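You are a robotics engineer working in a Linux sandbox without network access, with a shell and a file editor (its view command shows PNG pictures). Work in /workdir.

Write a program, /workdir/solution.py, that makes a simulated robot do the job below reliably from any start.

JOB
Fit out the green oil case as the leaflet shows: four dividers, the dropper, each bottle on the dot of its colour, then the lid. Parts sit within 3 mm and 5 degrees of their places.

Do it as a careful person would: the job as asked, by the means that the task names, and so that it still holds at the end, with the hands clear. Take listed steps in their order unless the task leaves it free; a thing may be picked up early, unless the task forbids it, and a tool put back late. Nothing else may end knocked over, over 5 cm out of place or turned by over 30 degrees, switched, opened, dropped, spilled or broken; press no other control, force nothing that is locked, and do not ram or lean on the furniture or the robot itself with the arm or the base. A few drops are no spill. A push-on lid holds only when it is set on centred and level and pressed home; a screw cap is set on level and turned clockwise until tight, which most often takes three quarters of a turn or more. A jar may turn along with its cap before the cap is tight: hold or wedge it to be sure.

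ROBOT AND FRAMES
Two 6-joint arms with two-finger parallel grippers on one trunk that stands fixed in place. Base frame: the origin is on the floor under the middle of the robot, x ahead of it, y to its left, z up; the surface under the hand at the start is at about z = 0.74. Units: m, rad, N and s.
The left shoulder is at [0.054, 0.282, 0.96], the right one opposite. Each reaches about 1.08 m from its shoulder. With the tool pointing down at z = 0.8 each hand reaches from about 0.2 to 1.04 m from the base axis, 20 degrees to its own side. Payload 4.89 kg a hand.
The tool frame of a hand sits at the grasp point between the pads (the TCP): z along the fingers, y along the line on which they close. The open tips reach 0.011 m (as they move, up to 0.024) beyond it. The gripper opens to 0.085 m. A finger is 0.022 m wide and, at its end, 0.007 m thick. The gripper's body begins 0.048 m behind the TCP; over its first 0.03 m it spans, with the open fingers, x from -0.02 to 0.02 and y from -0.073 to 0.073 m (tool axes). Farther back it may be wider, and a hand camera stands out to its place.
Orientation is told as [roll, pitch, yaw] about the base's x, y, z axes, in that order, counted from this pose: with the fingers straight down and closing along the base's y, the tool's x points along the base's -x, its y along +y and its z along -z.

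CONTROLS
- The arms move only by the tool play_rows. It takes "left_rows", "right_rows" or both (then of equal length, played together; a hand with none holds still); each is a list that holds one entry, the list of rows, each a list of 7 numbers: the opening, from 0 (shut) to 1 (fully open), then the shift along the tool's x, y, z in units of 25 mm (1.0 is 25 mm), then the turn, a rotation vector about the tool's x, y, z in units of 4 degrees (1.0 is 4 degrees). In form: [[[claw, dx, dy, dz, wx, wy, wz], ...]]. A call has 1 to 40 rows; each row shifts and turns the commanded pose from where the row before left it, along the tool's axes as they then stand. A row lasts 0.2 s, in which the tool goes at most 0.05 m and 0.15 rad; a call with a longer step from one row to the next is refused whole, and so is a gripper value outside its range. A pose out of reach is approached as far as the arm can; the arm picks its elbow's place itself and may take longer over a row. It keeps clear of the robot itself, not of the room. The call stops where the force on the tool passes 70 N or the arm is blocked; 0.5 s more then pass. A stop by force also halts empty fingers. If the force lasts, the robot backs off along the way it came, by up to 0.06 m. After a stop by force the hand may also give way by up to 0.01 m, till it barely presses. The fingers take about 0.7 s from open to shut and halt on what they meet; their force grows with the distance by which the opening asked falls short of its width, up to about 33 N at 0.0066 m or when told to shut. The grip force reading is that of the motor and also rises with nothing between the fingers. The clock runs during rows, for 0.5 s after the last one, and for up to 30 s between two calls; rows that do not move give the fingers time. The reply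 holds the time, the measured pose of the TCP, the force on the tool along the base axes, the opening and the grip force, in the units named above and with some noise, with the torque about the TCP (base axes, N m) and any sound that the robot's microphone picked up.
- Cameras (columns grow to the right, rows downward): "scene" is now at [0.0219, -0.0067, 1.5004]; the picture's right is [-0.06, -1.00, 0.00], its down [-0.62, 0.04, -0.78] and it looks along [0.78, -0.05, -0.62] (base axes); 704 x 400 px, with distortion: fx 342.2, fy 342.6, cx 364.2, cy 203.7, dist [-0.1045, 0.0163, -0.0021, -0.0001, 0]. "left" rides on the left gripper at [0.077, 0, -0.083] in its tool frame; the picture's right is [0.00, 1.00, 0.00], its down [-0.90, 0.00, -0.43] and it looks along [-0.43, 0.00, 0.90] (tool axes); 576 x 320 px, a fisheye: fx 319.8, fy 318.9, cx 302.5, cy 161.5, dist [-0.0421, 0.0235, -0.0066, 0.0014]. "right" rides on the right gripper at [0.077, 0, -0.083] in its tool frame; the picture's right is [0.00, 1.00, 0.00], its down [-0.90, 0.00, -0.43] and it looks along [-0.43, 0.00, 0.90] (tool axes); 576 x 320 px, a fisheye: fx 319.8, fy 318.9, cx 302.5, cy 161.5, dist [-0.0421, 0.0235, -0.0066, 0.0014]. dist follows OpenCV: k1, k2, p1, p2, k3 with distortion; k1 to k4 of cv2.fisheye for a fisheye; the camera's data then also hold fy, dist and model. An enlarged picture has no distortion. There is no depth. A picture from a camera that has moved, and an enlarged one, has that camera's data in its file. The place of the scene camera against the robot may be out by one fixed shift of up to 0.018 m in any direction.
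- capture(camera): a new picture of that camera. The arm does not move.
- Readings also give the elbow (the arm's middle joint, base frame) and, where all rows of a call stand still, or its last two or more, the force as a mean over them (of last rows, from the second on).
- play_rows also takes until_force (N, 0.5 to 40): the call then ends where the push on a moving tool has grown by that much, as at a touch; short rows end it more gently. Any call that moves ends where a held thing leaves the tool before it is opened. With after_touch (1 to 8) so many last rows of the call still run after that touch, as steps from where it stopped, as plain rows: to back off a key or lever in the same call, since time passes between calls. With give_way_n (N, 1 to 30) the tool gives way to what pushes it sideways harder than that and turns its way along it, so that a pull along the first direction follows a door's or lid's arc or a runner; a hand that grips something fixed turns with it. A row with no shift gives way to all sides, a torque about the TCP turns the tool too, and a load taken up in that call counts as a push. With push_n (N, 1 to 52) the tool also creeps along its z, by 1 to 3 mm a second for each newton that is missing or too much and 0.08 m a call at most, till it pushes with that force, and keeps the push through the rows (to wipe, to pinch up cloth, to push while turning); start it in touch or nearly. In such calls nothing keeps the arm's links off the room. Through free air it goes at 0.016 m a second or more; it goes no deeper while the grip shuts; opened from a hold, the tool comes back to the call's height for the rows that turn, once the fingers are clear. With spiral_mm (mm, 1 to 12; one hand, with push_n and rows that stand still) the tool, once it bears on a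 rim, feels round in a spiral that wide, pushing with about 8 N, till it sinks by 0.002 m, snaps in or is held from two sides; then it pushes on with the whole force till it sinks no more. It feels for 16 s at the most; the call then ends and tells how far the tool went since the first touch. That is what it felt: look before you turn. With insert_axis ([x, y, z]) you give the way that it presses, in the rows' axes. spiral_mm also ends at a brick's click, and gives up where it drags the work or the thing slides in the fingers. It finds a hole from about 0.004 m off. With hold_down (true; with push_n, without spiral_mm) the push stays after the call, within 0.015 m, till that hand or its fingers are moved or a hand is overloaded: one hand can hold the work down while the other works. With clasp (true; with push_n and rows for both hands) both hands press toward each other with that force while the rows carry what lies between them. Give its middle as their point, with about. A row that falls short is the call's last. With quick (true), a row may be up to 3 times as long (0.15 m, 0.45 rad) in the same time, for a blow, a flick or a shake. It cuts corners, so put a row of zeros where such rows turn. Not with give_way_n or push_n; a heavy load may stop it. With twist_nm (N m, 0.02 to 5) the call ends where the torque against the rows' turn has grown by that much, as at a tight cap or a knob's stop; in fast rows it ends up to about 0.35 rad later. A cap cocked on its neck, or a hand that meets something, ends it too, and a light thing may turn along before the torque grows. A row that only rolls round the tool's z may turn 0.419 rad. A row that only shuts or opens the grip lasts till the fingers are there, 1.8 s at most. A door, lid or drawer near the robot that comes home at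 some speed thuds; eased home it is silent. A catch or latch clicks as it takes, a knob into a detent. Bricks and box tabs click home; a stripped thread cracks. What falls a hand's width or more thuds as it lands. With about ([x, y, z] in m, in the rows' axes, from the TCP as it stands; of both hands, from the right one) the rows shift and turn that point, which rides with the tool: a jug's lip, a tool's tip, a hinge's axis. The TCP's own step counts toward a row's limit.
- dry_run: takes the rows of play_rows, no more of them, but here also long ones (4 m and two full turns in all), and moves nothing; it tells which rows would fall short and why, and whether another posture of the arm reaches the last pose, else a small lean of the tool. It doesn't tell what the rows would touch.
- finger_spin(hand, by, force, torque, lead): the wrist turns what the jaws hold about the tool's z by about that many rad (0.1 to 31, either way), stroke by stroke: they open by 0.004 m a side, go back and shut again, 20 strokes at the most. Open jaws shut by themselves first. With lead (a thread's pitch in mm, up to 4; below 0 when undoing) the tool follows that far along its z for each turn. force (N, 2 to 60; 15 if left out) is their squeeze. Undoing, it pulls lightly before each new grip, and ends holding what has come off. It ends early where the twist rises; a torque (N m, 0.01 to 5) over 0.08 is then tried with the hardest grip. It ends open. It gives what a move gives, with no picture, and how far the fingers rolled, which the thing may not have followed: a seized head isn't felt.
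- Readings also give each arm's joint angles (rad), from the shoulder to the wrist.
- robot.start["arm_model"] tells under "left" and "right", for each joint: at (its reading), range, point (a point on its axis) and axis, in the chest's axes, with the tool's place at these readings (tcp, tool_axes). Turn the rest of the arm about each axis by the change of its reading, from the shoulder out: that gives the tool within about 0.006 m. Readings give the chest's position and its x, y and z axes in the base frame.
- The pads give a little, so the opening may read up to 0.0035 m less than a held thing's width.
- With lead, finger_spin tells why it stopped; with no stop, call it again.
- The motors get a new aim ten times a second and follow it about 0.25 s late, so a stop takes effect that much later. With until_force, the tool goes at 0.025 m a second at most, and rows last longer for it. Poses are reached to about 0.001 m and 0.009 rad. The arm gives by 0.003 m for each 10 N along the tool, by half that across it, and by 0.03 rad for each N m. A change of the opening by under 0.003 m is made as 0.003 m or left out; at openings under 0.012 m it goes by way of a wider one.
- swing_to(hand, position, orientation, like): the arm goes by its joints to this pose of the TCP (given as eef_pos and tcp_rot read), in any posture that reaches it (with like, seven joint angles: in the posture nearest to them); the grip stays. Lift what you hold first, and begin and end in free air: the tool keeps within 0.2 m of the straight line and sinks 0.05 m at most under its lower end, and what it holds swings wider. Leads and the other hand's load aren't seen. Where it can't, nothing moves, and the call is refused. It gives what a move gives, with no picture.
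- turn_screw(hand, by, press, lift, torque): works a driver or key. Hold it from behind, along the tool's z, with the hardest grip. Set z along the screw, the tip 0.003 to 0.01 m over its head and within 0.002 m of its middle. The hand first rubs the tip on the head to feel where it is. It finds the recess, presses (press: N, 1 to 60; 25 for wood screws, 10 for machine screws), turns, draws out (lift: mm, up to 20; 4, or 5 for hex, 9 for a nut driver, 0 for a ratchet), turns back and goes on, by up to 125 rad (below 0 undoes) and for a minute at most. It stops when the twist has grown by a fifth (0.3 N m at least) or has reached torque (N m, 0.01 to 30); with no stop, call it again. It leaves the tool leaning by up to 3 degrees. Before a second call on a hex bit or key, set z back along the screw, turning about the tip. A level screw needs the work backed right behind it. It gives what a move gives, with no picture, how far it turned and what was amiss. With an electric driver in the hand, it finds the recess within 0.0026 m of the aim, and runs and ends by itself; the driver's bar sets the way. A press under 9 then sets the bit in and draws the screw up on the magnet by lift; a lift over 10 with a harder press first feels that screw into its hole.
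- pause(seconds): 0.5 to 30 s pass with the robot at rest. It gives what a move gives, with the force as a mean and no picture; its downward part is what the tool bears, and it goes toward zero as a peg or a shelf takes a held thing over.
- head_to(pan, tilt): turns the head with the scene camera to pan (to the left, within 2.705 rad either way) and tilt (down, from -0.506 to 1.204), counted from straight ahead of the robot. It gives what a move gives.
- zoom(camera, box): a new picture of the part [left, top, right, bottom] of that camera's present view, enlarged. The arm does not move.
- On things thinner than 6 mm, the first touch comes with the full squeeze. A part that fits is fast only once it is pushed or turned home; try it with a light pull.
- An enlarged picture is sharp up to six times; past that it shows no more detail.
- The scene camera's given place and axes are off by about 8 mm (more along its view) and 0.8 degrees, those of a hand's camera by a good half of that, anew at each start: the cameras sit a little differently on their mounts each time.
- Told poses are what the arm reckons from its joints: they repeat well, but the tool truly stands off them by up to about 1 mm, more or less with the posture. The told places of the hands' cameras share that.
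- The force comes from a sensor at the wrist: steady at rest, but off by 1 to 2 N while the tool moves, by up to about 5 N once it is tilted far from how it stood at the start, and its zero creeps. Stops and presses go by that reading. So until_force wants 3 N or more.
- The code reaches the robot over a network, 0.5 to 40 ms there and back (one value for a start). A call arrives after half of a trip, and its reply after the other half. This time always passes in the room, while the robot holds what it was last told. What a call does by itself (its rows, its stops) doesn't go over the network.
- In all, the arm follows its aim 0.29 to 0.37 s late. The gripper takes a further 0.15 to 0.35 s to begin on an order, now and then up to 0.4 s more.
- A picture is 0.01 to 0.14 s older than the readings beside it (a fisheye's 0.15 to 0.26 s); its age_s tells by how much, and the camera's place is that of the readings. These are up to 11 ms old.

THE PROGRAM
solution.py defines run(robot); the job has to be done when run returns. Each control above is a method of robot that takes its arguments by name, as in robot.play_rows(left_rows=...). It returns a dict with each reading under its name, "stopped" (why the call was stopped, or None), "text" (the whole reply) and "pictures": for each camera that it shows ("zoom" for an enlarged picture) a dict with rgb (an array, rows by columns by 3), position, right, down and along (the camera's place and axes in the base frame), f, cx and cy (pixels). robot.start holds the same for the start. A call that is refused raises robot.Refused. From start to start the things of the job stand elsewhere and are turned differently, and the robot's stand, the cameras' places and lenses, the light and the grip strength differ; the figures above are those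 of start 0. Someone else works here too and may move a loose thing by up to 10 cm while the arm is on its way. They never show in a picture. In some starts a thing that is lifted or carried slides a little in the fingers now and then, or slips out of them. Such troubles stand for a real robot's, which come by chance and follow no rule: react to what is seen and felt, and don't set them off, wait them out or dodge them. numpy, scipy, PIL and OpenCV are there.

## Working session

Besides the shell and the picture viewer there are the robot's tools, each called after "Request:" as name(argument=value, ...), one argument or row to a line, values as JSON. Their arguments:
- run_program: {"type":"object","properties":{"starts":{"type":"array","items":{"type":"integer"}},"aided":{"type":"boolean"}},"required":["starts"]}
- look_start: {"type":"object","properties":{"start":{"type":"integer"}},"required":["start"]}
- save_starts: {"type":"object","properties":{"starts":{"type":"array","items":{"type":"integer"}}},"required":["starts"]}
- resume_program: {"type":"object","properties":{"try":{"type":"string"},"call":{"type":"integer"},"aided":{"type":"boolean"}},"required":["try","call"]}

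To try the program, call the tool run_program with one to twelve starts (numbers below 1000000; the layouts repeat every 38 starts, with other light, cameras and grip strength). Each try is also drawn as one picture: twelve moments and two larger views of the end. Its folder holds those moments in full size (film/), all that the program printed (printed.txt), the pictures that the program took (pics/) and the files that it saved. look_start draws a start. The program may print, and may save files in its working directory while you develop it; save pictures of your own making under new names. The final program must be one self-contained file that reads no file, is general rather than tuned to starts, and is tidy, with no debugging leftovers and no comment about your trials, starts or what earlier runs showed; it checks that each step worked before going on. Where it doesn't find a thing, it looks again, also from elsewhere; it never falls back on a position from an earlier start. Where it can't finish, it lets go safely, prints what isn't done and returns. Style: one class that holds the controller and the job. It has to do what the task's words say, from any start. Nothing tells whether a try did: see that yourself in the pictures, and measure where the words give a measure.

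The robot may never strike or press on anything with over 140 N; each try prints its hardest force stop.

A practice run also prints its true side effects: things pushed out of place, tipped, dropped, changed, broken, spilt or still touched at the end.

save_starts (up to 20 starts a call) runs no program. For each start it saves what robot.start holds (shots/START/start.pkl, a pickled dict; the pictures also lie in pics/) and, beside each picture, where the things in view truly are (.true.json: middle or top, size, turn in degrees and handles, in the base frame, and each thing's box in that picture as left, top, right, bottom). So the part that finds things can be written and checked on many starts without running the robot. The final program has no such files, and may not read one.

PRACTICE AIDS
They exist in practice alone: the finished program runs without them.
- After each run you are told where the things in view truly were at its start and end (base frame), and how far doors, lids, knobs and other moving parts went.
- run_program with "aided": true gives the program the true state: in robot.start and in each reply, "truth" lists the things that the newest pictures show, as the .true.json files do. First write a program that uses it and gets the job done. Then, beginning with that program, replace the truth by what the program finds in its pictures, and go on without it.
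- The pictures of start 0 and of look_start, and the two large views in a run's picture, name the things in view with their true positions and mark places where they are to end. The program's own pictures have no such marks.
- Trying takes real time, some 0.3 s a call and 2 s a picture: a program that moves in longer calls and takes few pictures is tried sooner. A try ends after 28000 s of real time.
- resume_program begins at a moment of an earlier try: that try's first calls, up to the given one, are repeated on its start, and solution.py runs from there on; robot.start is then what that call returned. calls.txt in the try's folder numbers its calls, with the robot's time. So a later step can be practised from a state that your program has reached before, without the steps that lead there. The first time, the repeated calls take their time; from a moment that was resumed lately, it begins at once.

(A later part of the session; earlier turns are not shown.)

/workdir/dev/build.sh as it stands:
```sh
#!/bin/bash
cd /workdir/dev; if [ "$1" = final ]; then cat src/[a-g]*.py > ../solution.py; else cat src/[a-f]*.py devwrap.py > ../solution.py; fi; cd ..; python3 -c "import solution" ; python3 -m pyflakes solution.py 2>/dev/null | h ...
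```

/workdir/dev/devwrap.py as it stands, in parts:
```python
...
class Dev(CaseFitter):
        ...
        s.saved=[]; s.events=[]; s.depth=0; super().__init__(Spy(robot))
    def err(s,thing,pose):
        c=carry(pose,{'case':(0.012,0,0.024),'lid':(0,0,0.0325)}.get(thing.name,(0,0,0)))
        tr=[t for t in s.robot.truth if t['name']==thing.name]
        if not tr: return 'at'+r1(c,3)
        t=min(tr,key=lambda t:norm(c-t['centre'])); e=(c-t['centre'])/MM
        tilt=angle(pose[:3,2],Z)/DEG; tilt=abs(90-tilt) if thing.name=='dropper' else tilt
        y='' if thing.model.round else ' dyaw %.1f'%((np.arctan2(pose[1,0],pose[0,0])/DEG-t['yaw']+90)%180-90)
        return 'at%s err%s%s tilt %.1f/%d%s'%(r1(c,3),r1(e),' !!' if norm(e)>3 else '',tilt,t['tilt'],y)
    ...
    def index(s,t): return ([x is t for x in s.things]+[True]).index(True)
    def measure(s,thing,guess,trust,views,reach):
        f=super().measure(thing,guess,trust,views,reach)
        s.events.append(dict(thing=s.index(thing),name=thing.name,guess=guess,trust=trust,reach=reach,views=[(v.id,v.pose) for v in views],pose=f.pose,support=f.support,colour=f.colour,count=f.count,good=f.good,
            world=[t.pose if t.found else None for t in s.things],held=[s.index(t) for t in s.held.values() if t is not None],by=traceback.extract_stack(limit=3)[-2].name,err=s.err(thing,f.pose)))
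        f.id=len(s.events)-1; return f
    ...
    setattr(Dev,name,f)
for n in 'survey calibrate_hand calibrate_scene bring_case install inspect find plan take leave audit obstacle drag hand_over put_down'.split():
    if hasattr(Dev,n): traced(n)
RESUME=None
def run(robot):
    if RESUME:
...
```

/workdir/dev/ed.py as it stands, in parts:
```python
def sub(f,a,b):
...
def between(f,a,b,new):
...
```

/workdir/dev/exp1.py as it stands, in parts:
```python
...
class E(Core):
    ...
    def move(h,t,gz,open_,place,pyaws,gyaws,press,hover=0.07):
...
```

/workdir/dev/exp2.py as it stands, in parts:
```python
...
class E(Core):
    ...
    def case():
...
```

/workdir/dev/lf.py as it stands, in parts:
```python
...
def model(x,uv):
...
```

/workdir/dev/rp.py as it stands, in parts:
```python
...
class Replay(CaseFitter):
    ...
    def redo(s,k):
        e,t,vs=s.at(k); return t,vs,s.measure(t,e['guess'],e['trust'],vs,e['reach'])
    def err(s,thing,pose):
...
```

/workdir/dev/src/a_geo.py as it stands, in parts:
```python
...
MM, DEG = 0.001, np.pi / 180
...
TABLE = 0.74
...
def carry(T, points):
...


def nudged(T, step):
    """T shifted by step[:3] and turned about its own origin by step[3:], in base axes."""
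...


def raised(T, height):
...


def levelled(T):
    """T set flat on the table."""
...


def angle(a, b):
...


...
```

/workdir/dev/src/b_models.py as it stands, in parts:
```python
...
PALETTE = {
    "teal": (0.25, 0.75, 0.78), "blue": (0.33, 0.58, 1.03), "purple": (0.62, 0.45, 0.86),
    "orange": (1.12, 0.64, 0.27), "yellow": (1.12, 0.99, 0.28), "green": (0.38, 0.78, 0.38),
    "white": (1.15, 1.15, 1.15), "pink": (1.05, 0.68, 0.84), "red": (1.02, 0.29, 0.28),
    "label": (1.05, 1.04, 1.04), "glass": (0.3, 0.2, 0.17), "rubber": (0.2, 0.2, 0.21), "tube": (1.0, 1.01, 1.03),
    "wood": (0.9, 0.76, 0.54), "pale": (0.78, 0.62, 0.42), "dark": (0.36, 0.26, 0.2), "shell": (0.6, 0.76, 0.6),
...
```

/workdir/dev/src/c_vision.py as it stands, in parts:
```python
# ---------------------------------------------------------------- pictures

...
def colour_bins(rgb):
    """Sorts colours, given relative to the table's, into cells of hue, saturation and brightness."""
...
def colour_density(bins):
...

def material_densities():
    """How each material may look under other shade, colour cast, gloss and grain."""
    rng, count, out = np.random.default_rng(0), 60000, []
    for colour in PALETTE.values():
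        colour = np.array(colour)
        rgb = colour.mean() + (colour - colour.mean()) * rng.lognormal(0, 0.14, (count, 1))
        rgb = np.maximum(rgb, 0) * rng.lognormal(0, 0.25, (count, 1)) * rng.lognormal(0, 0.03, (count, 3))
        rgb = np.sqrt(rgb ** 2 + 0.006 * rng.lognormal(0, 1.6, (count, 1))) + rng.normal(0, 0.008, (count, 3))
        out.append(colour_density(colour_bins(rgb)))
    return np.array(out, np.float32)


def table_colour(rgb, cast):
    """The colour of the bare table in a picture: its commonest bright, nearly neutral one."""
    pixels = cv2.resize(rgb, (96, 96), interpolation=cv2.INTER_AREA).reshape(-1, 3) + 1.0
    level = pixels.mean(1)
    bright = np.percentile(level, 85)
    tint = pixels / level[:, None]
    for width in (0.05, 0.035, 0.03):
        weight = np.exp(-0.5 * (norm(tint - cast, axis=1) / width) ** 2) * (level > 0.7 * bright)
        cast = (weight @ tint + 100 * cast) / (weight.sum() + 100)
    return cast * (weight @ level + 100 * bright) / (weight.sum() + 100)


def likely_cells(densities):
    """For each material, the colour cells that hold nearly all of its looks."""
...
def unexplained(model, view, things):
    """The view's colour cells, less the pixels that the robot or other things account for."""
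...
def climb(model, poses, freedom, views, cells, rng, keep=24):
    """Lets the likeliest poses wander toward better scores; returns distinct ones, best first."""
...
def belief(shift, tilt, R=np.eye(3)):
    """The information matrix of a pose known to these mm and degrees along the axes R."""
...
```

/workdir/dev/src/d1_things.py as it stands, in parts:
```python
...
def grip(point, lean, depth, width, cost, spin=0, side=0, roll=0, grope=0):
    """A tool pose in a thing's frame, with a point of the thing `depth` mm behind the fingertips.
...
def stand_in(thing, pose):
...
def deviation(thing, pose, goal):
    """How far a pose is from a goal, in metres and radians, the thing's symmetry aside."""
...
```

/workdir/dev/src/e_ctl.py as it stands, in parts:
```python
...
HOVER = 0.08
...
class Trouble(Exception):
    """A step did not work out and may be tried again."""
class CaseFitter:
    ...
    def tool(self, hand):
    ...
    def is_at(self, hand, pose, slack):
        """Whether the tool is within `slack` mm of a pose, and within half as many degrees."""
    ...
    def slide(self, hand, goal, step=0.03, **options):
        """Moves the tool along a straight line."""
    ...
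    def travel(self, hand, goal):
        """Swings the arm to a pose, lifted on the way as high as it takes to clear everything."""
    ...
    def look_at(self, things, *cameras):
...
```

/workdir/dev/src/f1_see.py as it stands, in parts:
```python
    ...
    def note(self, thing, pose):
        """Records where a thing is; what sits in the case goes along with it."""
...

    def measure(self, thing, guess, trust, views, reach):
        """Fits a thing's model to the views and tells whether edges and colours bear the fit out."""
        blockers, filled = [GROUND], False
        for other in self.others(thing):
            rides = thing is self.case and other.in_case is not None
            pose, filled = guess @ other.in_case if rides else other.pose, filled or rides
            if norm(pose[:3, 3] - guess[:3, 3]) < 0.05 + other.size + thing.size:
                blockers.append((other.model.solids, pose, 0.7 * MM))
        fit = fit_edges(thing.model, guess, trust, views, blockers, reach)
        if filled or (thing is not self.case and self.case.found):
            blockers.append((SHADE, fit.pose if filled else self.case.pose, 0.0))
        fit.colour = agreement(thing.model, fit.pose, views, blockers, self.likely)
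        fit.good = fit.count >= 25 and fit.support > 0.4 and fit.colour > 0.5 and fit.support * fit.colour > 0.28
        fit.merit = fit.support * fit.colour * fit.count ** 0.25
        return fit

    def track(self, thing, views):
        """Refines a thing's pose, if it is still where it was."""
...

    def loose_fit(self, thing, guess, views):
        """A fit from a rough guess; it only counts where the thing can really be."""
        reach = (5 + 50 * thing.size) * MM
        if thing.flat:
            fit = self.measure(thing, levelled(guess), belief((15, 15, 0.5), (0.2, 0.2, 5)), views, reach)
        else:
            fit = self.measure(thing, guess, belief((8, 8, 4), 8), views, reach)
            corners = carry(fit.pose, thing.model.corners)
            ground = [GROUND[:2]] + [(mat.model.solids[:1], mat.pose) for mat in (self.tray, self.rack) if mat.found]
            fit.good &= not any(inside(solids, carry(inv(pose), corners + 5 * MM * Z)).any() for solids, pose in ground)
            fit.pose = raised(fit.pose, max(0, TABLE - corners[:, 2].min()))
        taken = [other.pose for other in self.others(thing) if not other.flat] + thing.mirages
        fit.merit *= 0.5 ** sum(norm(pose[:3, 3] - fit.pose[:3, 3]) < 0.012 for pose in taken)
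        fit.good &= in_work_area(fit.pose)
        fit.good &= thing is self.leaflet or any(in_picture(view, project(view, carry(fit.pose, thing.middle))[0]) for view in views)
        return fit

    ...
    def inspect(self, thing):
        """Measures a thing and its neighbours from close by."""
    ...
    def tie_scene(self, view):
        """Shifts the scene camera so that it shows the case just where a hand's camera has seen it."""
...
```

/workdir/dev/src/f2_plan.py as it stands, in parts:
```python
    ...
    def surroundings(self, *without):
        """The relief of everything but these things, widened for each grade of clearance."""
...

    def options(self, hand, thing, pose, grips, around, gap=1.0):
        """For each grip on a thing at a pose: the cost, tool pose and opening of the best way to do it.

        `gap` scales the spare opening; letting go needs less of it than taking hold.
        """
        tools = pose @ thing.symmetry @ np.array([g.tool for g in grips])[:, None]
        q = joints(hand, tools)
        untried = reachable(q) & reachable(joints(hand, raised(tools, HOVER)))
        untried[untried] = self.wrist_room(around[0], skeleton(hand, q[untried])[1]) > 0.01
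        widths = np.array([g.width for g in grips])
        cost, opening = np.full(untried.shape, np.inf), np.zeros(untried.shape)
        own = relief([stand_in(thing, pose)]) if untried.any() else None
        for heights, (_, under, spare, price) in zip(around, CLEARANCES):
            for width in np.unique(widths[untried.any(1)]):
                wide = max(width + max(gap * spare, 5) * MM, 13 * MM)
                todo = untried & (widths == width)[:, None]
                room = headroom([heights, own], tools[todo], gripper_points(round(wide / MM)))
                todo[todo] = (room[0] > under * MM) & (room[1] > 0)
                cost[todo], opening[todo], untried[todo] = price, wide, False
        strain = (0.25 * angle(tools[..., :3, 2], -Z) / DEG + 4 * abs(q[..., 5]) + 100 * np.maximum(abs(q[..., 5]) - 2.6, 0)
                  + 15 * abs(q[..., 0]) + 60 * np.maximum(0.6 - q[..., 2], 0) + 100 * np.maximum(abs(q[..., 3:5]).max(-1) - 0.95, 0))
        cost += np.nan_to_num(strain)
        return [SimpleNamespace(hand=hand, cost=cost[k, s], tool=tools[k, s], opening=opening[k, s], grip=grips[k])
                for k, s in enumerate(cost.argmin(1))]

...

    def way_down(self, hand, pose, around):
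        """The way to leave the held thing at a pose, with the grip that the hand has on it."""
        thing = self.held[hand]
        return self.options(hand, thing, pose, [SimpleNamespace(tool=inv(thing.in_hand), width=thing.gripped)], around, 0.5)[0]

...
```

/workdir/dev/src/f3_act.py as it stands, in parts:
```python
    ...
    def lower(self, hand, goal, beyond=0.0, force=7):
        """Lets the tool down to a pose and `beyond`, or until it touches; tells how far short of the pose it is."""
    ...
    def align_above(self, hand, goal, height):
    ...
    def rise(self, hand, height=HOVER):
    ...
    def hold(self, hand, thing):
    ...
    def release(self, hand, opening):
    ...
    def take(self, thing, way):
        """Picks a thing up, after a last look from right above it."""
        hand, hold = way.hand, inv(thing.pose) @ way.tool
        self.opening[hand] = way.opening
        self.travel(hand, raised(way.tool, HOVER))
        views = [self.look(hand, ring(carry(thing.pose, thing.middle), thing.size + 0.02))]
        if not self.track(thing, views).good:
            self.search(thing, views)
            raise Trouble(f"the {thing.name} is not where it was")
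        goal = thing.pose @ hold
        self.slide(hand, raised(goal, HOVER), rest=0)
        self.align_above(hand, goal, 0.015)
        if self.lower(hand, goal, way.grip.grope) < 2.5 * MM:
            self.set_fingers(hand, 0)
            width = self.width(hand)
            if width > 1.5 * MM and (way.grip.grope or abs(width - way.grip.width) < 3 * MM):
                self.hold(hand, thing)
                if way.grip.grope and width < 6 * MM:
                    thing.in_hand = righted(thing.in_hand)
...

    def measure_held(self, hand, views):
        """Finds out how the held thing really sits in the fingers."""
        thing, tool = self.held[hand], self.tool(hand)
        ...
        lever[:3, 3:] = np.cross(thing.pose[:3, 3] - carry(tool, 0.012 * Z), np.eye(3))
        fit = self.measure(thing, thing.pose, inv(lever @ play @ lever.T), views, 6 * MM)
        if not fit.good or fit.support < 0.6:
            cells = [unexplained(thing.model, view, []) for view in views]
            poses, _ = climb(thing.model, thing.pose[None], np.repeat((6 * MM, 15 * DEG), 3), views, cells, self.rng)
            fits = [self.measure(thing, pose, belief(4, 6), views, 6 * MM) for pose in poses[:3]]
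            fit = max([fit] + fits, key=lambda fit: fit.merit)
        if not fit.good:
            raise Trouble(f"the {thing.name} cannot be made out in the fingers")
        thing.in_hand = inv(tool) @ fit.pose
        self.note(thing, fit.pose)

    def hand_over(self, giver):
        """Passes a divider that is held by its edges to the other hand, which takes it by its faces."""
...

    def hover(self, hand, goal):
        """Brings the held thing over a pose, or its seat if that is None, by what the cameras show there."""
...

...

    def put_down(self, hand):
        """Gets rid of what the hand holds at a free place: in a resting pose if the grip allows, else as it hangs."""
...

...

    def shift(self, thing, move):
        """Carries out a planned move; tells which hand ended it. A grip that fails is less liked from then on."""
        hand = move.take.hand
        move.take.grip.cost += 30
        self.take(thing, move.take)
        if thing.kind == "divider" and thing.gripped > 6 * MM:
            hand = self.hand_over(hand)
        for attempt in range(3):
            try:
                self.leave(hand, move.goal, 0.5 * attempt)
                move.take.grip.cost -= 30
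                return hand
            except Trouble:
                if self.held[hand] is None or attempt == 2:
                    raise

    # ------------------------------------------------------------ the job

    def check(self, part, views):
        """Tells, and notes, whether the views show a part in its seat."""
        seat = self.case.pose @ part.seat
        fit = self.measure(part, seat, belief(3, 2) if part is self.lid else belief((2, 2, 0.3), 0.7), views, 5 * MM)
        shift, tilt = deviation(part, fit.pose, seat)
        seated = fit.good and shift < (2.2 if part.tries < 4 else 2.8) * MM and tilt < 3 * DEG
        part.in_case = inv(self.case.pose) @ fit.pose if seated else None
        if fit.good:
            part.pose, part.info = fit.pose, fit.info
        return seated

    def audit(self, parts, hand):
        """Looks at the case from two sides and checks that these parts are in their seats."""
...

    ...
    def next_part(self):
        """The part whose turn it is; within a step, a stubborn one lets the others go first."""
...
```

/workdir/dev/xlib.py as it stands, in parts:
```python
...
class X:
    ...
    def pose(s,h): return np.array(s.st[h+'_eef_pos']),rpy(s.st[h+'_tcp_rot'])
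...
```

View /workdir/view/a.png

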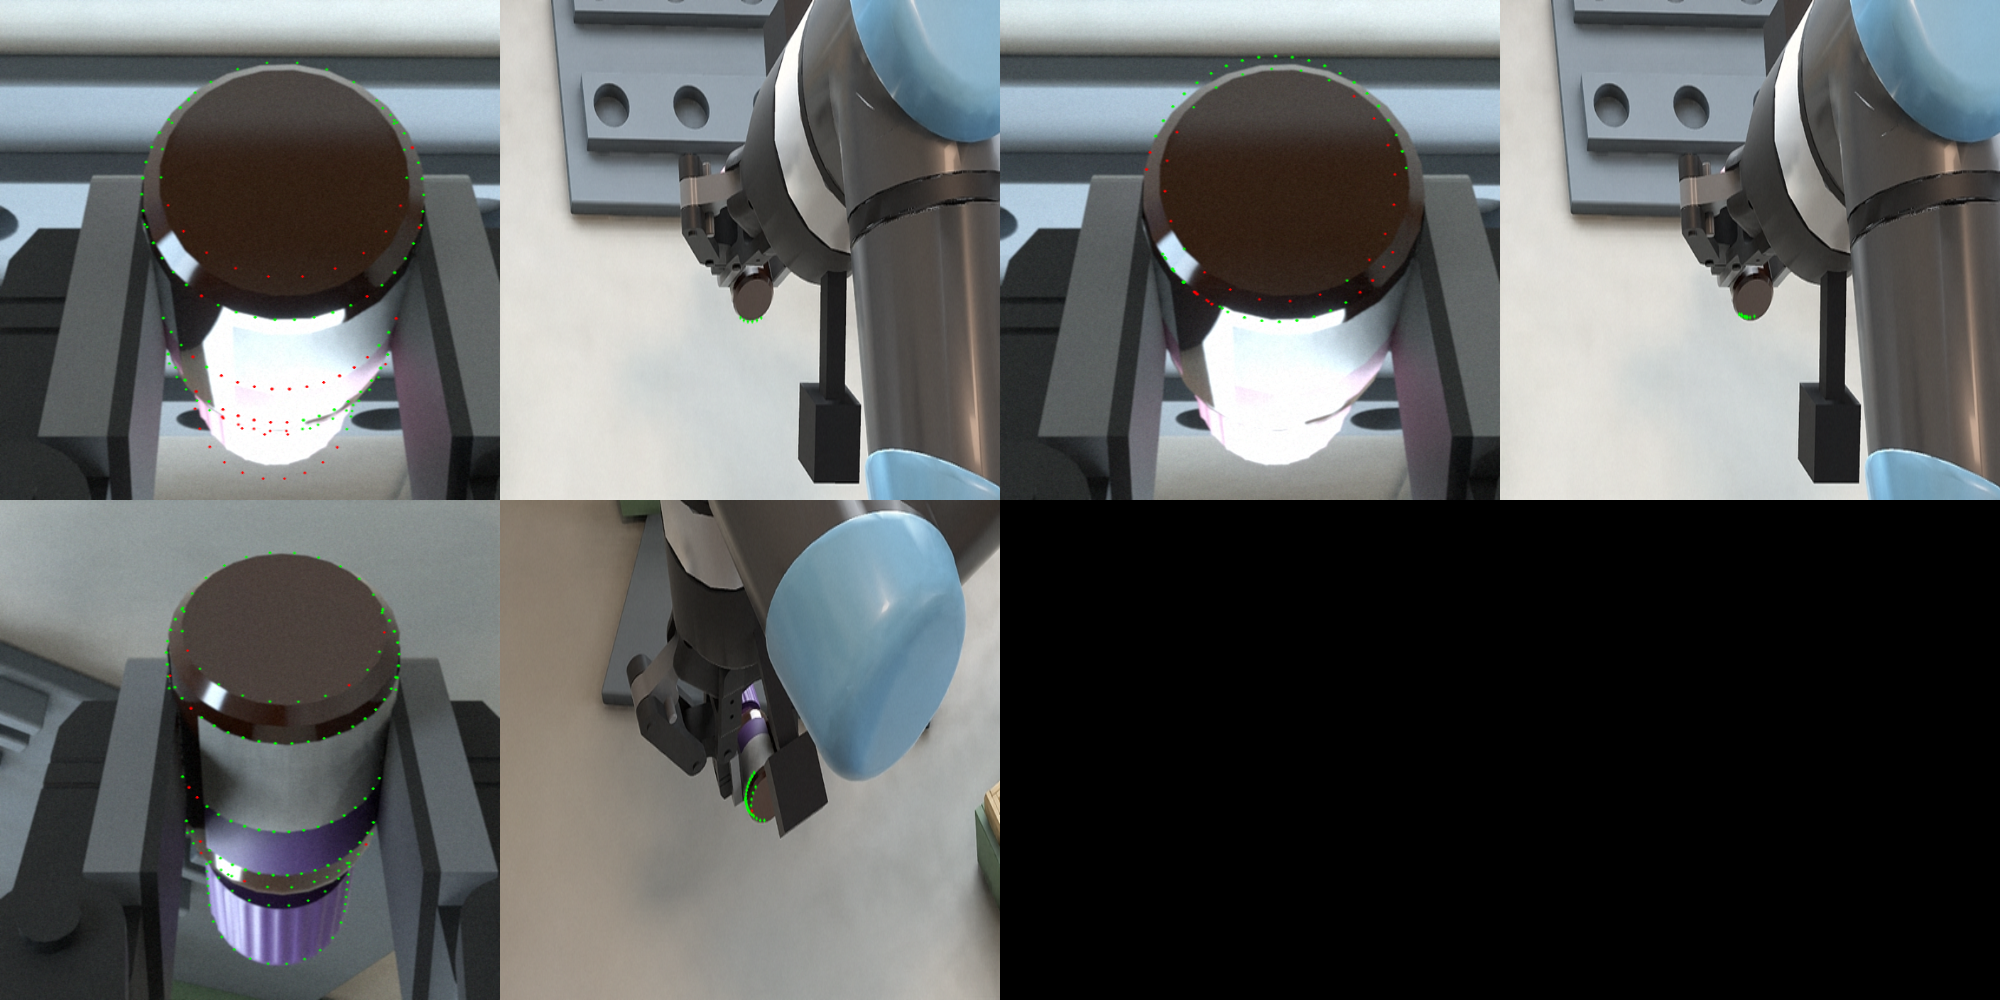

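```bash
cd /workdir/dev; cat ed.py; python3 - <<'EOF'
from ed import *
between('c_vision.py','def material_densities','def table_colour','''def material_densities(shade):
    """How each material may look under other light, colour cast, gloss and grain, and in shade down to this depth."""
    rng, count, out = np.random.default_rng(0), 60000, []
    for colour in PALETTE.values():
        colour, dim = np.array(colour), shade * rng.random((count, 1))
        rgb = colour.mean() + (colour - colour.mean()) * rng.lognormal(0, 0.14, (count, 1))
        rgb = np.maximum(rgb, 0) * rng.lognormal(0, 0.25, (count, 1)) * rng.lognormal(0, 0.03, (count, 3))
        rgb *= np.exp(-dim * (1 + rng.random((count, 1)) * (-0.15, 0.1, 0.5)))
        gloss = 0.006 * rng.lognormal(-2 * dim, 1.6)
        out.append(colour_density(colour_bins(np.sqrt(rgb ** 2 + gloss) + rng.normal(0, 0.008, (count, 3)))))
    return np.array(out, np.float32)


''')
sub('e_ctl.py','''material_densities()
        self.likely = likely_cells(self.densities)
''','''material_densities(0)
        self.likely = likely_cells(self.densities)
        self.likely_in_shade = self.likely | likely_cells(material_densities(1.4))
''')
sub('f1_see.py','''    def measure(self, thing, guess, trust, views, reach):
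        """Fits a thing's model to the views and tells whether edges and colours bear the fit out."""''','''    def measure(self, thing, guess, trust, views, reach, lit=False):
        """Fits a thing's model to the views and tells whether edges and colours bear the fit out.

        With `lit` the colours have to be those of the open table, not of the shade of the case or the hand.
        """''')
sub('f1_see.py','views, blockers, self.likely)','views, blockers, self.likely if lit else self.likely_in_shade)')
between('f1_see.py','    def loose_fit','        taken = ','''    def loose_fit(self, thing, guess, views):
        """A fit from a rough guess; it only counts where the thing can really be."""
        reach = (5 + 50 * thing.size) * MM
        if thing.flat:
            fit = self.measure(thing, levelled(guess), belief((15, 15, 0.5), (0.2, 0.2, 5)), views, reach, True)
        else:
            lit = not self.case.found or norm((guess[:3, 3] - carry(self.case.pose, self.case.middle))[:2]) > 0.085
            fit = self.measure(thing, guess, belief((8, 8, 4), 8), views, reach, lit)
            corners = carry(fit.pose, thing.model.corners)
            mats = [stand_in(mat, mat.pose) for mat in (self.tray, self.rack) if mat.found]
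            on_mat = np.any([(abs(carry(inv(mat.pose), corners)[:, :2] - mat.model.solids[0].middle[:2]) < 0.11).all(1)
                             for mat in mats], 0)
            fit.good &= (corners[:, 2] - 8 * MM * on_mat).min() > TABLE - 5 * MM
            fit.pose = raised(fit.pose, max(0, TABLE - corners[:, 2].min()))
''')
sub('f1_see.py','mats = [stand_in(mat, mat.pose) for mat in (self.tray, self.rack) if mat.found]\n            on_mat = np.any([(abs(carry(inv(mat.pose), corners)[:, :2] - mat.model.solids[0].middle[:2]) < 0.11).all(1)\n                             for mat in mats], 0)',
 'on_mat = np.any([(abs(carry(inv(mat.pose), corners) - mat.middle)[:, :2] < 0.11).all(1)\n                             for mat in (self.tray, self.rack) if mat.found], 0)')
between('f3_act.py','        fit = self.measure(thing, thing.pose, inv(lever','    def hand_over','''        fit = self.measure(thing, thing.pose, inv(lever @ play @ lever.T), views, 6 * MM)
        if not fit.good or fit.support < 0.65:
            cells = [unexplained(thing.model, view, []) for view in views]
            poses, _ = climb(thing.model, thing.pose[None], np.repeat((6 * MM, 15 * DEG), 3), views, cells, self.rng)
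            fits = [self.measure(thing, pose, belief(4, 6), views, 6 * MM) for pose in poses[:3]]
            fit = max([fit] + [other for other in fits if other.support > 0.65], key=lambda fit: fit.merit)
        if fit.good:
            thing.in_hand = inv(tool) @ fit.pose
            self.note(thing, fit.pose)

''')
sub('f3_act.py','"""Finds out how the held thing really sits in the fingers."""','"""Finds out how the held thing really sits in the fingers, as far as the views show it."""')
between('f3_act.py','    def hover','    def put_down','''    def hover(self, hand):
        """Brings the held part over its seat, by what the cameras show there."""
        thing, way = self.held[hand], None
        for _ in range(5):
            way, before = self.way_down(hand, self.case.pose @ thing.seat, self.surroundings(thing), way is not None), way
            if way.cost == np.inf:
                raise Trouble(f"there is no room to set the {thing.name} down in this grip")
            above = raised(way.tool, HOVER)
            if before is not None and self.is_at(hand, above, 7):
                self.slide(hand, above)
                return way
            self.travel(hand, above)
            own, scene = self.look_at([thing, self.case], hand, "scene")
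            if thing is not self.lid and self.track(self.case, [own]).good:
                self.tie_scene(scene)
            elif not self.track(self.case, [scene]).good:
                self.inspect(self.case)
                way = None
                continue
            self.measure_held(hand, [own, scene])
        raise Trouble(f"the {thing.name} could not be brought over its place")

    def seat(self, hand, scatter):
        """Lets the held part down into its seat until it bears there, and draws the hand away."""
        thing = self.held[hand]
        way = self.hover(hand)
        target = nudged(way.tool, self.rng.normal(0, scatter, 6) * (MM, MM, 0, 0, 0, 0.7 * DEG))
        self.align_above(hand, target, 0.045)
        short = self.lower(hand, target, 7 * MM)
        if thing is self.lid and short < 12 * MM:
            short = self.lower(hand, target, 15 * MM, 30)
        if abs(short) > 4.5 * MM:
            self.rise(hand, HOVER - short)
            raise Trouble(f"the {thing.name} came to a stop {short / MM:.0f} mm above its seat")
        self.note(thing, way.tool @ thing.in_hand)
        self.release(hand, way.opening)
        self.rise(hand)

    def leave(self, hand, way):
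        """Lets the held thing down onto the table and draws the hand away."""
        self.travel(hand, raised(way.tool, HOVER))
        short = self.lower(hand, way.tool, 0.015)
        if short > 0.012:
            self.rise(hand, HOVER - short)
            raise Trouble(f"something is in the way of the {self.held[hand].name}")
        self.release(hand, way.opening)
        self.rise(hand)

''')
sub('f3_act.py','''        self.travel(hand, raised(way.tool, HOVER))
        self.lower(hand, way.tool, 0.015)
        self.release(hand, way.opening)
        self.rise(hand)

    def drag''','''        self.leave(hand, way)

    def drag''')
between('f3_act.py','    def shift','    # -----------','''    def shift(self, thing, move):
        """Carries out a planned move; tells which hand ended it. A grip that fails is less liked from then on."""
        hand = move.take.hand
        move.take.grip.cost += 30
        self.take(thing, move.take)
        if thing.kind == "divider" and thing.gripped > 6 * MM:
            hand = self.hand_over(hand)
        if move.goal is not None:
            self.leave(hand, self.way_down(hand, move.goal, self.surroundings(thing)))
        for attempt in range(3) if move.goal is None else ():
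            try:
                self.seat(hand, 0.5 * attempt)
                break
            except Trouble:
                if self.held[hand] is None or attempt == 2:
                    raise
        move.take.grip.cost -= 30
        return hand

''')
sub('f2_plan.py','''    def options(self, hand, thing, pose, grips, around, gap=1.0):
        """For each grip on a thing at a pose: the cost, tool pose and opening of the best way to do it.

        `gap` scales the spare opening; letting go needs less of it than taking hold.
''','''    def options(self, hand, thing, pose, grips, around, gap=1.0, stay=False):
        """For each grip on a thing at a pose: the cost, tool pose and opening of the best way to do it.

        `gap` scales the spare opening; letting go needs less of it than taking hold.
        With `stay` the hand would rather not turn from how it stands.
''')
sub('f2_plan.py','''        cost += np.nan_to_num(strain)
''','''        cost += np.nan_to_num(strain) + stay * 100 * (angle(tools[..., :3, 1], self.tool(hand)[:3, 1]) > 7 * DEG)
''')
sub('f2_plan.py','def way_down(self, hand, pose, around):','def way_down(self, hand, pose, around, stay=False):')
sub('f2_plan.py','''        return self.options(hand, thing, pose, [SimpleNamespace(tool=inv(thing.in_hand), width=thing.gripped)], around, 0.5)[0]''',
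'''        hold = SimpleNamespace(tool=inv(thing.in_hand), width=thing.gripped)
        return self.options(hand, thing, pose, [hold], around, 0.5, stay)[0]''')
between('f3_act.py','    def check','    def audit','''    def check(self, part, views):
        """Tells, and notes, whether the views show a part in its seat."""
        seat = self.case.pose @ part.seat
        fit = self.measure(part, seat, belief(3, 2) if part is self.lid else belief((2, 2, 0.3), 0.7), views, 5 * MM)
        shift, tilt = deviation(part, fit.pose, seat)
        seated = fit.good and shift < (2.3 if part.tries < 4 and part.in_case is None else 2.9) * MM and tilt < 3.5 * DEG
        part.in_case = inv(self.case.pose) @ fit.pose if seated else None
        if fit.good:
            part.pose, part.info = fit.pose, fit.info
        return seated

''')
EOF
sed -i 's/def measure(s,thing,guess,trust,views,reach):/def measure(s,thing,guess,trust,views,reach,*lit):/; s/f=super().measure(thing,guess,trust,views,reach)/f=super().measure(thing,guess,trust,views,reach,*lit)/; s/reach=reach,views/reach=reach,lit=lit,views/; s/take leave audit/take leave seat audit/' devwrap.py
sed -i "s/s.measure(t,e\['guess'\],e\['trust'\],vs,e\['reach'\])/s.measure(t,e['guess'],e['trust'],vs,e['reach'],*e.get('lit',()))/" rp.py
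python3 - <<'EOF'
s=open('/workdir/dev/devwrap.py').read()
s=s.replace("    def err(s,thing,pose):","    def next_part(s): return None if s.robot.n>LIMIT else super().next_part()\n    def err(s,thing,pose):").replace("RESUME=None","RESUME=None\nLIMIT=1000")
open('/workdir/dev/devwrap.py','w').write(s)
EOF
./build.sh; python3 hyp.py 016_start3 291 | head -3; python3 rp.py 016_start0 430 620 623 624
```

```text
def sub(f,a,b):
    f='/workdir/dev/'+(f if f.endswith('devwrap.py') or '/' in f else 'src/'+f); s=open(f).read(); assert s.count(a)==1,(f,s.count(a),a); open(f,'w').write(s.replace(a,b))
def between(f,a,b,new):
    f='/workdir/dev/src/'+f; s=open(f).read(); i=s.index(a); j=s.index(b,i) if b else len(s); open(f,'w').write(s[:i]+new+s[j:])
1813 solution.py
291 2 views 0.7s purple bottle ok s0.91 c0.91 n446 err(0.2 -0.5 1.0) tilt 89.2/90
    purple bottle ok s0.91 c0.90 n461 err(0.3 -0.5 1.1) tilt 89.1/90
    purple bottle ok s0.91 c0.91 n446 err(0.2 -0.5 1.0) tilt 89.2/90
430 check green bottle ok s0.69 c0.76 n312 err(-0.6 -0.9 -0.3) tilt 0.9/0
620 check blue bottle ok s0.78 c0.89 n288 err(-1.8 1.7 0.1) tilt 0.4/0
623 check yellow bottle ok s0.74 c0.79 n389 err(-1.5 1.2 0.1) tilt 0.1/0
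624 check green bottle ok s0.75 c0.81 n307 err(-2.4 1.3 0.1) tilt 0.4/0
```

```bash
cd /workdir/dev; python3 - <<'EOF'
from ed import *
sub('f3_act.py','''            self.leave(hand, self.way_down(hand, move.goal, self.surroundings(thing)))
''','''            way = self.way_down(hand, move.goal, self.surroundings(thing))
            if way.cost == np.inf:
                raise Trouble(f"there is no room to set the {thing.name} down in this grip")
            self.leave(hand, way)
''')
EOF
./build.sh
```

```text
1816 solution.py
```

Request:
run_program(
  starts=[38,49,48,40,45,42],
  aided=true,
)

```text
start 38: the program ran to its end; ended at 928 s after 507 calls; force stops 0; side effects: none; picture: runs/017_start38/film.png
truly, at the start (base frame, m): oil case middle [0.833, -0.025, 0.764], turned -144.0 degrees; pale divider middle [0.769, 0.259, 0.763], turned -93.0 degrees; dark divider middle [0.823, 0.256, 0.763], turned -93.0 degrees; pale divider middle [0.742, 0.26, 0.763], turned -93.0 degrees; dark divider middle [0.796, 0.257, 0.763], turned -93.0 degrees; glass dropper middle [0.974, -0.424, 0.756], turned 79.0 degrees; lavender bottle middle [0.863, -0.139, 0.753], turned -6.0 degrees; eucalyptus bottle middle [0.746, -0.309, 0.777], turned -171.0 degrees; tea tree bottle middle [0.949, -0.38, 0.777], turned -113.0 degrees; peppermint bottle middle [0.641, -0.26, 0.77], turned 43.0 degrees; lemon bottle middle [0.888, -0.426, 0.777], turned -40.0 degrees; mandarin bottle middle [0.833, -0.294, 0.777], turned 139.0 degrees; clove bottle middle [0.686, -0.406, 0.77], turned 13.0 degrees; geranium bottle middle [1.05, -0.337, 0.752], turned 86.0 degrees; frankincense bottle middle [0.995, -0.222, 0.777], turned 122.0 degrees; oil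 case lid middle [0.927, 0.328, 0.78], turned -176.0 degrees
truly, at the end (base frame, m): oil case middle [0.633, 0.0, 0.764], turned -144.0 degrees; pale divider middle [0.63, 0.023, 0.761], turned -144.0 degrees; dark divider middle [0.657, 0.018, 0.761], turned 126.0 degrees; pale divider middle [0.654, -0.009, 0.761], turned -144.0 degrees; dark divider middle [0.628, -0.003, 0.761], turned 126.0 degrees; glass dropper middle [0.586, -0.033, 0.786], turned -143.0 degrees; lavender bottle middle [0.696, -0.004, 0.776], turned 115.0 degrees; eucalyptus bottle middle [0.666, -0.026, 0.776], turned -143.0 degrees; tea tree bottle middle [0.638, -0.046, 0.776], turned -87.0 degrees; peppermint bottle middle [0.673, 0.028, 0.776], turned 35.0 degrees; lemon bottle middle [0.642, 0.007, 0.776], turned -40.0 degrees; mandarin bottle middle [0.614, -0.014, 0.776], turned -143.0 degrees; clove bottle middle [0.648, 0.06, 0.776], turned 51.0 degrees; geranium bottle middle [0.618, 0.039, 0.776], turned 16.0 degrees; frankincense bottle middle [0.589, 0.019, 0.776], turned -83.0 degrees; oil case lid middle [0.633, 0.0, 0.802], turned -144.0 degrees
The case is fitted out and closed.

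start 49: the program ran to its end; ended at 751 s after 359 calls; force stops 0; side effects: none; picture: runs/017_start49/film.png
truly, at the start (base frame, m): oil case middle [0.872, 0.13, 0.764], turned -52.0 degrees; pale divider middle [0.781, 0.407, 0.763], turned -90.0 degrees; dark divider middle [0.835, 0.407, 0.763], turned -90.0 degrees; pale divider middle [0.754, 0.407, 0.763], turned -90.0 degrees; dark divider middle [0.808, 0.407, 0.763], turned -90.0 degrees; glass dropper middle [1.108, -0.233, 0.748], turned -149.0 degrees; lavender bottle middle [1.046, -0.178, 0.752], turned 87.0 degrees; eucalyptus bottle middle [0.68, -0.126, 0.77], turned 25.0 degrees; tea tree bottle middle [0.939, -0.239, 0.777], turned 120.0 degrees; peppermint bottle middle [0.751, -0.191, 0.777], turned 44.0 degrees; lemon bottle middle [0.88, -0.001, 0.752], turned 175.0 degrees; mandarin bottle middle [0.795, -0.007, 0.752], turned -1.0 degrees; clove bottle middle [0.695, -0.29, 0.752], turned -93.0 degrees; geranium bottle middle [0.945, -0.085, 0.777], turned -104.0 degrees; frankincense bottle middle [0.908, -0.163, 0.777], turned 38.0 degrees; oil case lid middle [0.944, 0.439, 0.78], turned 169.0 degrees
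truly, at the end (base frame, m): oil case middle [0.606, 0.01, 0.764], turned -52.0 degrees; pale divider middle [0.583, 0.007, 0.761], turned 128.0 degrees; dark divider middle [0.587, 0.033, 0.761], turned 38.0 degrees; pale divider middle [0.614, 0.031, 0.761], turned 128.0 degrees; dark divider middle [0.609, 0.005, 0.761], turned -142.0 degrees; glass dropper middle [1.064, -0.258, 0.748], turned -148.0 degrees; lavender bottle middle [1.046, -0.178, 0.752], turned 87.0 degrees; eucalyptus bottle middle [0.68, -0.126, 0.77], turned 25.0 degrees; tea tree bottle middle [0.939, -0.239, 0.777], turned 120.0 degrees; peppermint bottle middle [0.751, -0.191, 0.777], turned 44.0 degrees; lemon bottle middle [0.88, -0.001, 0.752], turned 175.0 degrees; mandarin bottle middle [0.795, -0.007, 0.752], turned -1.0 degrees; clove bottle middle [0.695, -0.29, 0.752], turned -93.0 degrees; geranium bottle middle [0.945, -0.085, 0.777], turned -104.0 degrees; frankincense bottle middle [0.908, -0.163, 0.777], turned 38.0 degrees; oil case lid middle [0.587, 0.271, 0.772], turned 150.0 degrees
Not in place: dropper, teal bottle, blue bottle, purple bottle, orange bottle, yellow bottle, green bottle, white bottle, pink bottle, red bottle, lid. Last trouble: None.

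start 48: the program ran to its end; ended at 828 s after 476 calls; force stops 0; side effects: none; picture: runs/017_start48/film.png
truly, at the start (base frame, m): oil case middle [0.847, -0.043, 0.764], turned 153.0 degrees; pale divider middle [0.728, 0.221, 0.763], turned -83.0 degrees; dark divider middle [0.782, 0.228, 0.763], turned -83.0 degrees; pale divider middle [0.701, 0.217, 0.763], turned -83.0 degrees; dark divider middle [0.755, 0.224, 0.763], turned -83.0 degrees; glass dropper middle [0.986, -0.415, 0.748], turned 47.0 degrees; lavender bottle middle [0.829, -0.167, 0.753], turned 20.0 degrees; eucalyptus bottle middle [0.698, -0.362, 0.777], turned 56.0 degrees; tea tree bottle middle [0.959, -0.369, 0.77], turned 82.0 degrees; peppermint bottle middle [0.603, -0.245, 0.77], turned 122.0 degrees; lemon bottle middle [0.862, -0.276, 0.777], turned -101.0 degrees; mandarin bottle middle [0.761, -0.483, 0.752], turned 178.0 degrees; clove bottle middle [0.653, -0.279, 0.77], turned -68.0 degrees; geranium bottle middle [0.893, -0.428, 0.777], turned 18.0 degrees; frankincense bottle middle [0.977, -0.226, 0.768], turned 115.0 degrees; oil case lid middle [0.902, 0.313, 0.779], turned 100.0 degrees
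truly, at the end (base frame, m): oil case middle [0.614, -0.011, 0.764], turned 153.0 degrees; pale divider middle [0.634, 0.002, 0.761], turned -27.0 degrees; dark divider middle [0.641, -0.024, 0.761], turned -117.0 degrees; pale divider middle [0.616, -0.034, 0.761], turned -27.0 degrees; dark divider middle [0.609, -0.008, 0.761], turned -117.0 degrees; glass dropper middle [0.563, 0.016, 0.786], turned 153.0 degrees; lavender bottle middle [0.639, -0.069, 0.776], turned 86.0 degrees; eucalyptus bottle middle [0.607, -0.052, 0.776], turned 98.0 degrees; tea tree bottle middle [0.574, -0.037, 0.776], turned 95.0 degrees; peppermint bottle middle [0.658, -0.032, 0.776], turned 142.0 degrees; lemon bottle middle [0.624, -0.017, 0.776], turned -84.0 degrees; mandarin bottle middle [0.591, -0.001, 0.776], turned 61.0 degrees; clove bottle middle [0.676, 0.003, 0.776], turned -43.0 degrees; geranium bottle middle [0.643, 0.02, 0.776], turned 52.0 degrees; oil case lid middle [0.614, -0.011, 0.802], turned 153.0 degrees
The case is fitted out and closed.

start 40: the program ran to its end; ended at 826 s after 459 calls; force stops 0; side effects: none; picture: runs/017_start40/film.png
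truly, at the start (base frame, m): oil case middle [0.868, 0.096, 0.764], turned 174.0 degrees; pale divider middle [0.72, 0.393, 0.763], turned -99.0 degrees; dark divider middle [0.774, 0.384, 0.763], turned -99.0 degrees; pale divider middle [0.694, 0.397, 0.763], turned -99.0 degrees; dark divider middle [0.747, 0.388, 0.763], turned -99.0 degrees; glass dropper middle [0.815, -0.315, 0.762], turned -90.0 degrees; lavender bottle middle [0.934, -0.213, 0.777], turned -120.0 degrees; eucalyptus bottle middle [0.665, -0.307, 0.77], turned 30.0 degrees; tea tree bottle middle [0.9, -0.046, 0.752], turned -1.0 degrees; peppermint bottle middle [0.737, -0.05, 0.752], turned 179.0 degrees; lemon bottle middle [0.866, -0.353, 0.77], turned 61.0 degrees; mandarin bottle middle [0.859, -0.155, 0.777], turned -100.0 degrees; clove bottle middle [0.604, -0.205, 0.77], turned -8.0 degrees; geranium bottle middle [0.933, -0.338, 0.777], turned -113.0 degrees; frankincense bottle middle [0.852, -0.262, 0.777], turned 67.0 degrees; oil case lid middle [0.905, 0.44, 0.779], turned -111.0 degrees
truly, at the end (base frame, m): oil case middle [0.586, 0.009, 0.764], turned -160.0 degrees; pale divider middle [0.591, 0.031, 0.761], turned -160.0 degrees; dark divider middle [0.614, 0.018, 0.761], turned 110.0 degrees; pale divider middle [0.604, -0.006, 0.761], turned -160.0 degrees; dark divider middle [0.58, 0.006, 0.761], turned 110.0 degrees; glass dropper middle [0.532, -0.012, 0.786], turned -161.0 degrees; lavender bottle middle [0.645, -0.012, 0.776], turned -101.0 degrees; eucalyptus bottle middle [0.612, -0.025, 0.776], turned 48.0 degrees; tea tree bottle middle [0.577, -0.038, 0.776], turned 97.0 degrees; peppermint bottle middle [0.63, 0.024, 0.776], turned -41.0 degrees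; lemon bottle middle [0.598, 0.013, 0.776], turned 123.0 degrees; mandarin bottle middle [0.563, 0.001, 0.776], turned -55.0 degrees; clove bottle middle [0.618, 0.063, 0.776], turned 34.0 degrees; geranium bottle middle [0.584, 0.051, 0.776], turned 48.0 degrees; frankincense bottle middle [0.55, 0.039, 0.776], turned 122.0 degrees; oil case lid middle [0.586, 0.009, 0.802], turned -160.0 degrees
The case is fitted out and closed.

start 45: the program ran to its end; ended at 967 s after 536 calls; force stops 0; side effects: none; picture: runs/017_start45/film.png
truly, at the start (base frame, m): oil case middle [0.863, 0.059, 0.764], turned -166.0 degrees; pale divider middle [0.733, 0.312, 0.763], turned -92.0 degrees; dark divider middle [0.787, 0.311, 0.763], turned -92.0 degrees; pale divider middle [0.706, 0.313, 0.763], turned -92.0 degrees; dark divider middle [0.76, 0.312, 0.763], turned -92.0 degrees; glass dropper middle [0.912, -0.358, 0.757], turned -161.0 degrees; lavender bottle middle [0.812, -0.389, 0.777], turned -28.0 degrees; eucalyptus bottle middle [0.698, -0.175, 0.777], turned -61.0 degrees; tea tree bottle middle [0.935, -0.283, 0.777], turned 85.0 degrees; peppermint bottle middle [0.649, -0.238, 0.77], turned 35.0 degrees; lemon bottle middle [0.829, -0.135, 0.77], turned -150.0 degrees; mandarin bottle middle [0.764, -0.439, 0.752], turned 180.0 degrees; clove bottle middle [0.715, -0.435, 0.753], turned -4.0 degrees; geranium bottle middle [0.92, -0.136, 0.77], turned 88.0 degrees; frankincense bottle middle [0.976, -0.237, 0.752], turned -100.0 degrees; oil case lid middle [0.884, 0.308, 0.78], turned -92.0 degrees
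truly, at the end (base frame, m): oil case middle [0.632, -0.001, 0.764], turned -160.0 degrees; pale divider middle [0.637, 0.022, 0.761], turned -160.0 degrees; dark divider middle [0.66, 0.01, 0.761], turned 110.0 degrees; pale divider middle [0.65, -0.016, 0.761], turned -160.0 degrees; dark divider middle [0.626, -0.003, 0.761], turned 110.0 degrees; glass dropper middle [0.578, -0.02, 0.786], turned -160.0 degrees; lavender bottle middle [0.691, -0.022, 0.775], turned -8.0 degrees; eucalyptus bottle middle [0.658, -0.035, 0.776], turned -50.0 degrees; tea tree bottle middle [0.624, -0.046, 0.776], turned 110.0 degrees; peppermint bottle middle [0.677, 0.016, 0.776], turned 93.0 degrees; lemon bottle middle [0.644, 0.003, 0.776], turned -97.0 degrees; mandarin bottle middle [0.609, -0.01, 0.776], turned -174.0 degrees; clove bottle middle [0.663, 0.053, 0.776], turned -18.0 degrees; geranium bottle middle [0.631, 0.04, 0.776], turned 65.0 degrees; frankincense bottle middle [0.595, 0.029, 0.776], turned -115.0 degrees; oil case lid middle [0.633, -0.001, 0.802], turned -160.0 degrees
The case is fitted out and closed.

start 42: the program ran to its end; ended at 1029 s after 569 calls; force stops 0; side effects: none; picture: runs/017_start42/film.png
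truly, at the start (base frame, m): oil case middle [0.885, -0.074, 0.764], turned -175.0 degrees; pale divider middle [0.786, 0.272, 0.763], turned -91.0 degrees; dark divider middle [0.84, 0.271, 0.763], turned -91.0 degrees; pale divider middle [0.759, 0.273, 0.763], turned -91.0 degrees; dark divider middle [0.813, 0.272, 0.763], turned -91.0 degrees; glass dropper middle [0.865, -0.415, 0.762], turned -90.0 degrees; lavender bottle middle [0.831, -0.228, 0.777], turned -104.0 degrees; eucalyptus bottle middle [0.678, -0.332, 0.77], turned 169.0 degrees; tea tree bottle middle [0.887, -0.167, 0.767], turned 46.0 degrees; peppermint bottle middle [0.653, -0.189, 0.77], turned -148.0 degrees; lemon bottle middle [0.979, -0.351, 0.777], turned 151.0 degrees; mandarin bottle middle [0.82, -0.358, 0.777], turned 100.0 degrees; clove bottle middle [0.627, -0.292, 0.77], turned -124.0 degrees; geranium bottle middle [0.831, -0.284, 0.777], turned 99.0 degrees; frankincense bottle middle [1.009, -0.417, 0.77], turned -103.0 degrees; oil case lid middle [1.002, 0.323, 0.78], turned -142.0 degrees
truly, at the end (base frame, m): oil case middle [0.635, 0.0, 0.764], turned -159.0 degrees; pale divider middle [0.639, 0.023, 0.761], turned -159.0 degrees; dark divider middle [0.663, 0.011, 0.761], turned 111.0 degrees; pale divider middle [0.653, -0.015, 0.761], turned -159.0 degrees; dark divider middle [0.629, -0.002, 0.761], turned 111.0 degrees; glass dropper middle [0.582, -0.021, 0.786], turned -159.0 degrees; lavender bottle middle [0.694, -0.02, 0.776], turned -85.0 degrees; eucalyptus bottle middle [0.661, -0.033, 0.776], turned -102.0 degrees; peppermint bottle middle [0.68, 0.017, 0.776], turned -99.0 degrees; lemon bottle middle [0.646, 0.004, 0.776], turned 158.0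 degrees; mandarin bottle middle [0.612, -0.009, 0.776], turned 170.0 degrees; clove bottle middle [0.665, 0.055, 0.776], turned -52.0 degrees; geranium bottle middle [0.632, 0.042, 0.776], turned 171.0 degrees; oil case lid middle [0.634, 0.0, 0.802], turned -159.0 degrees
The case is fitted out and closed.
```

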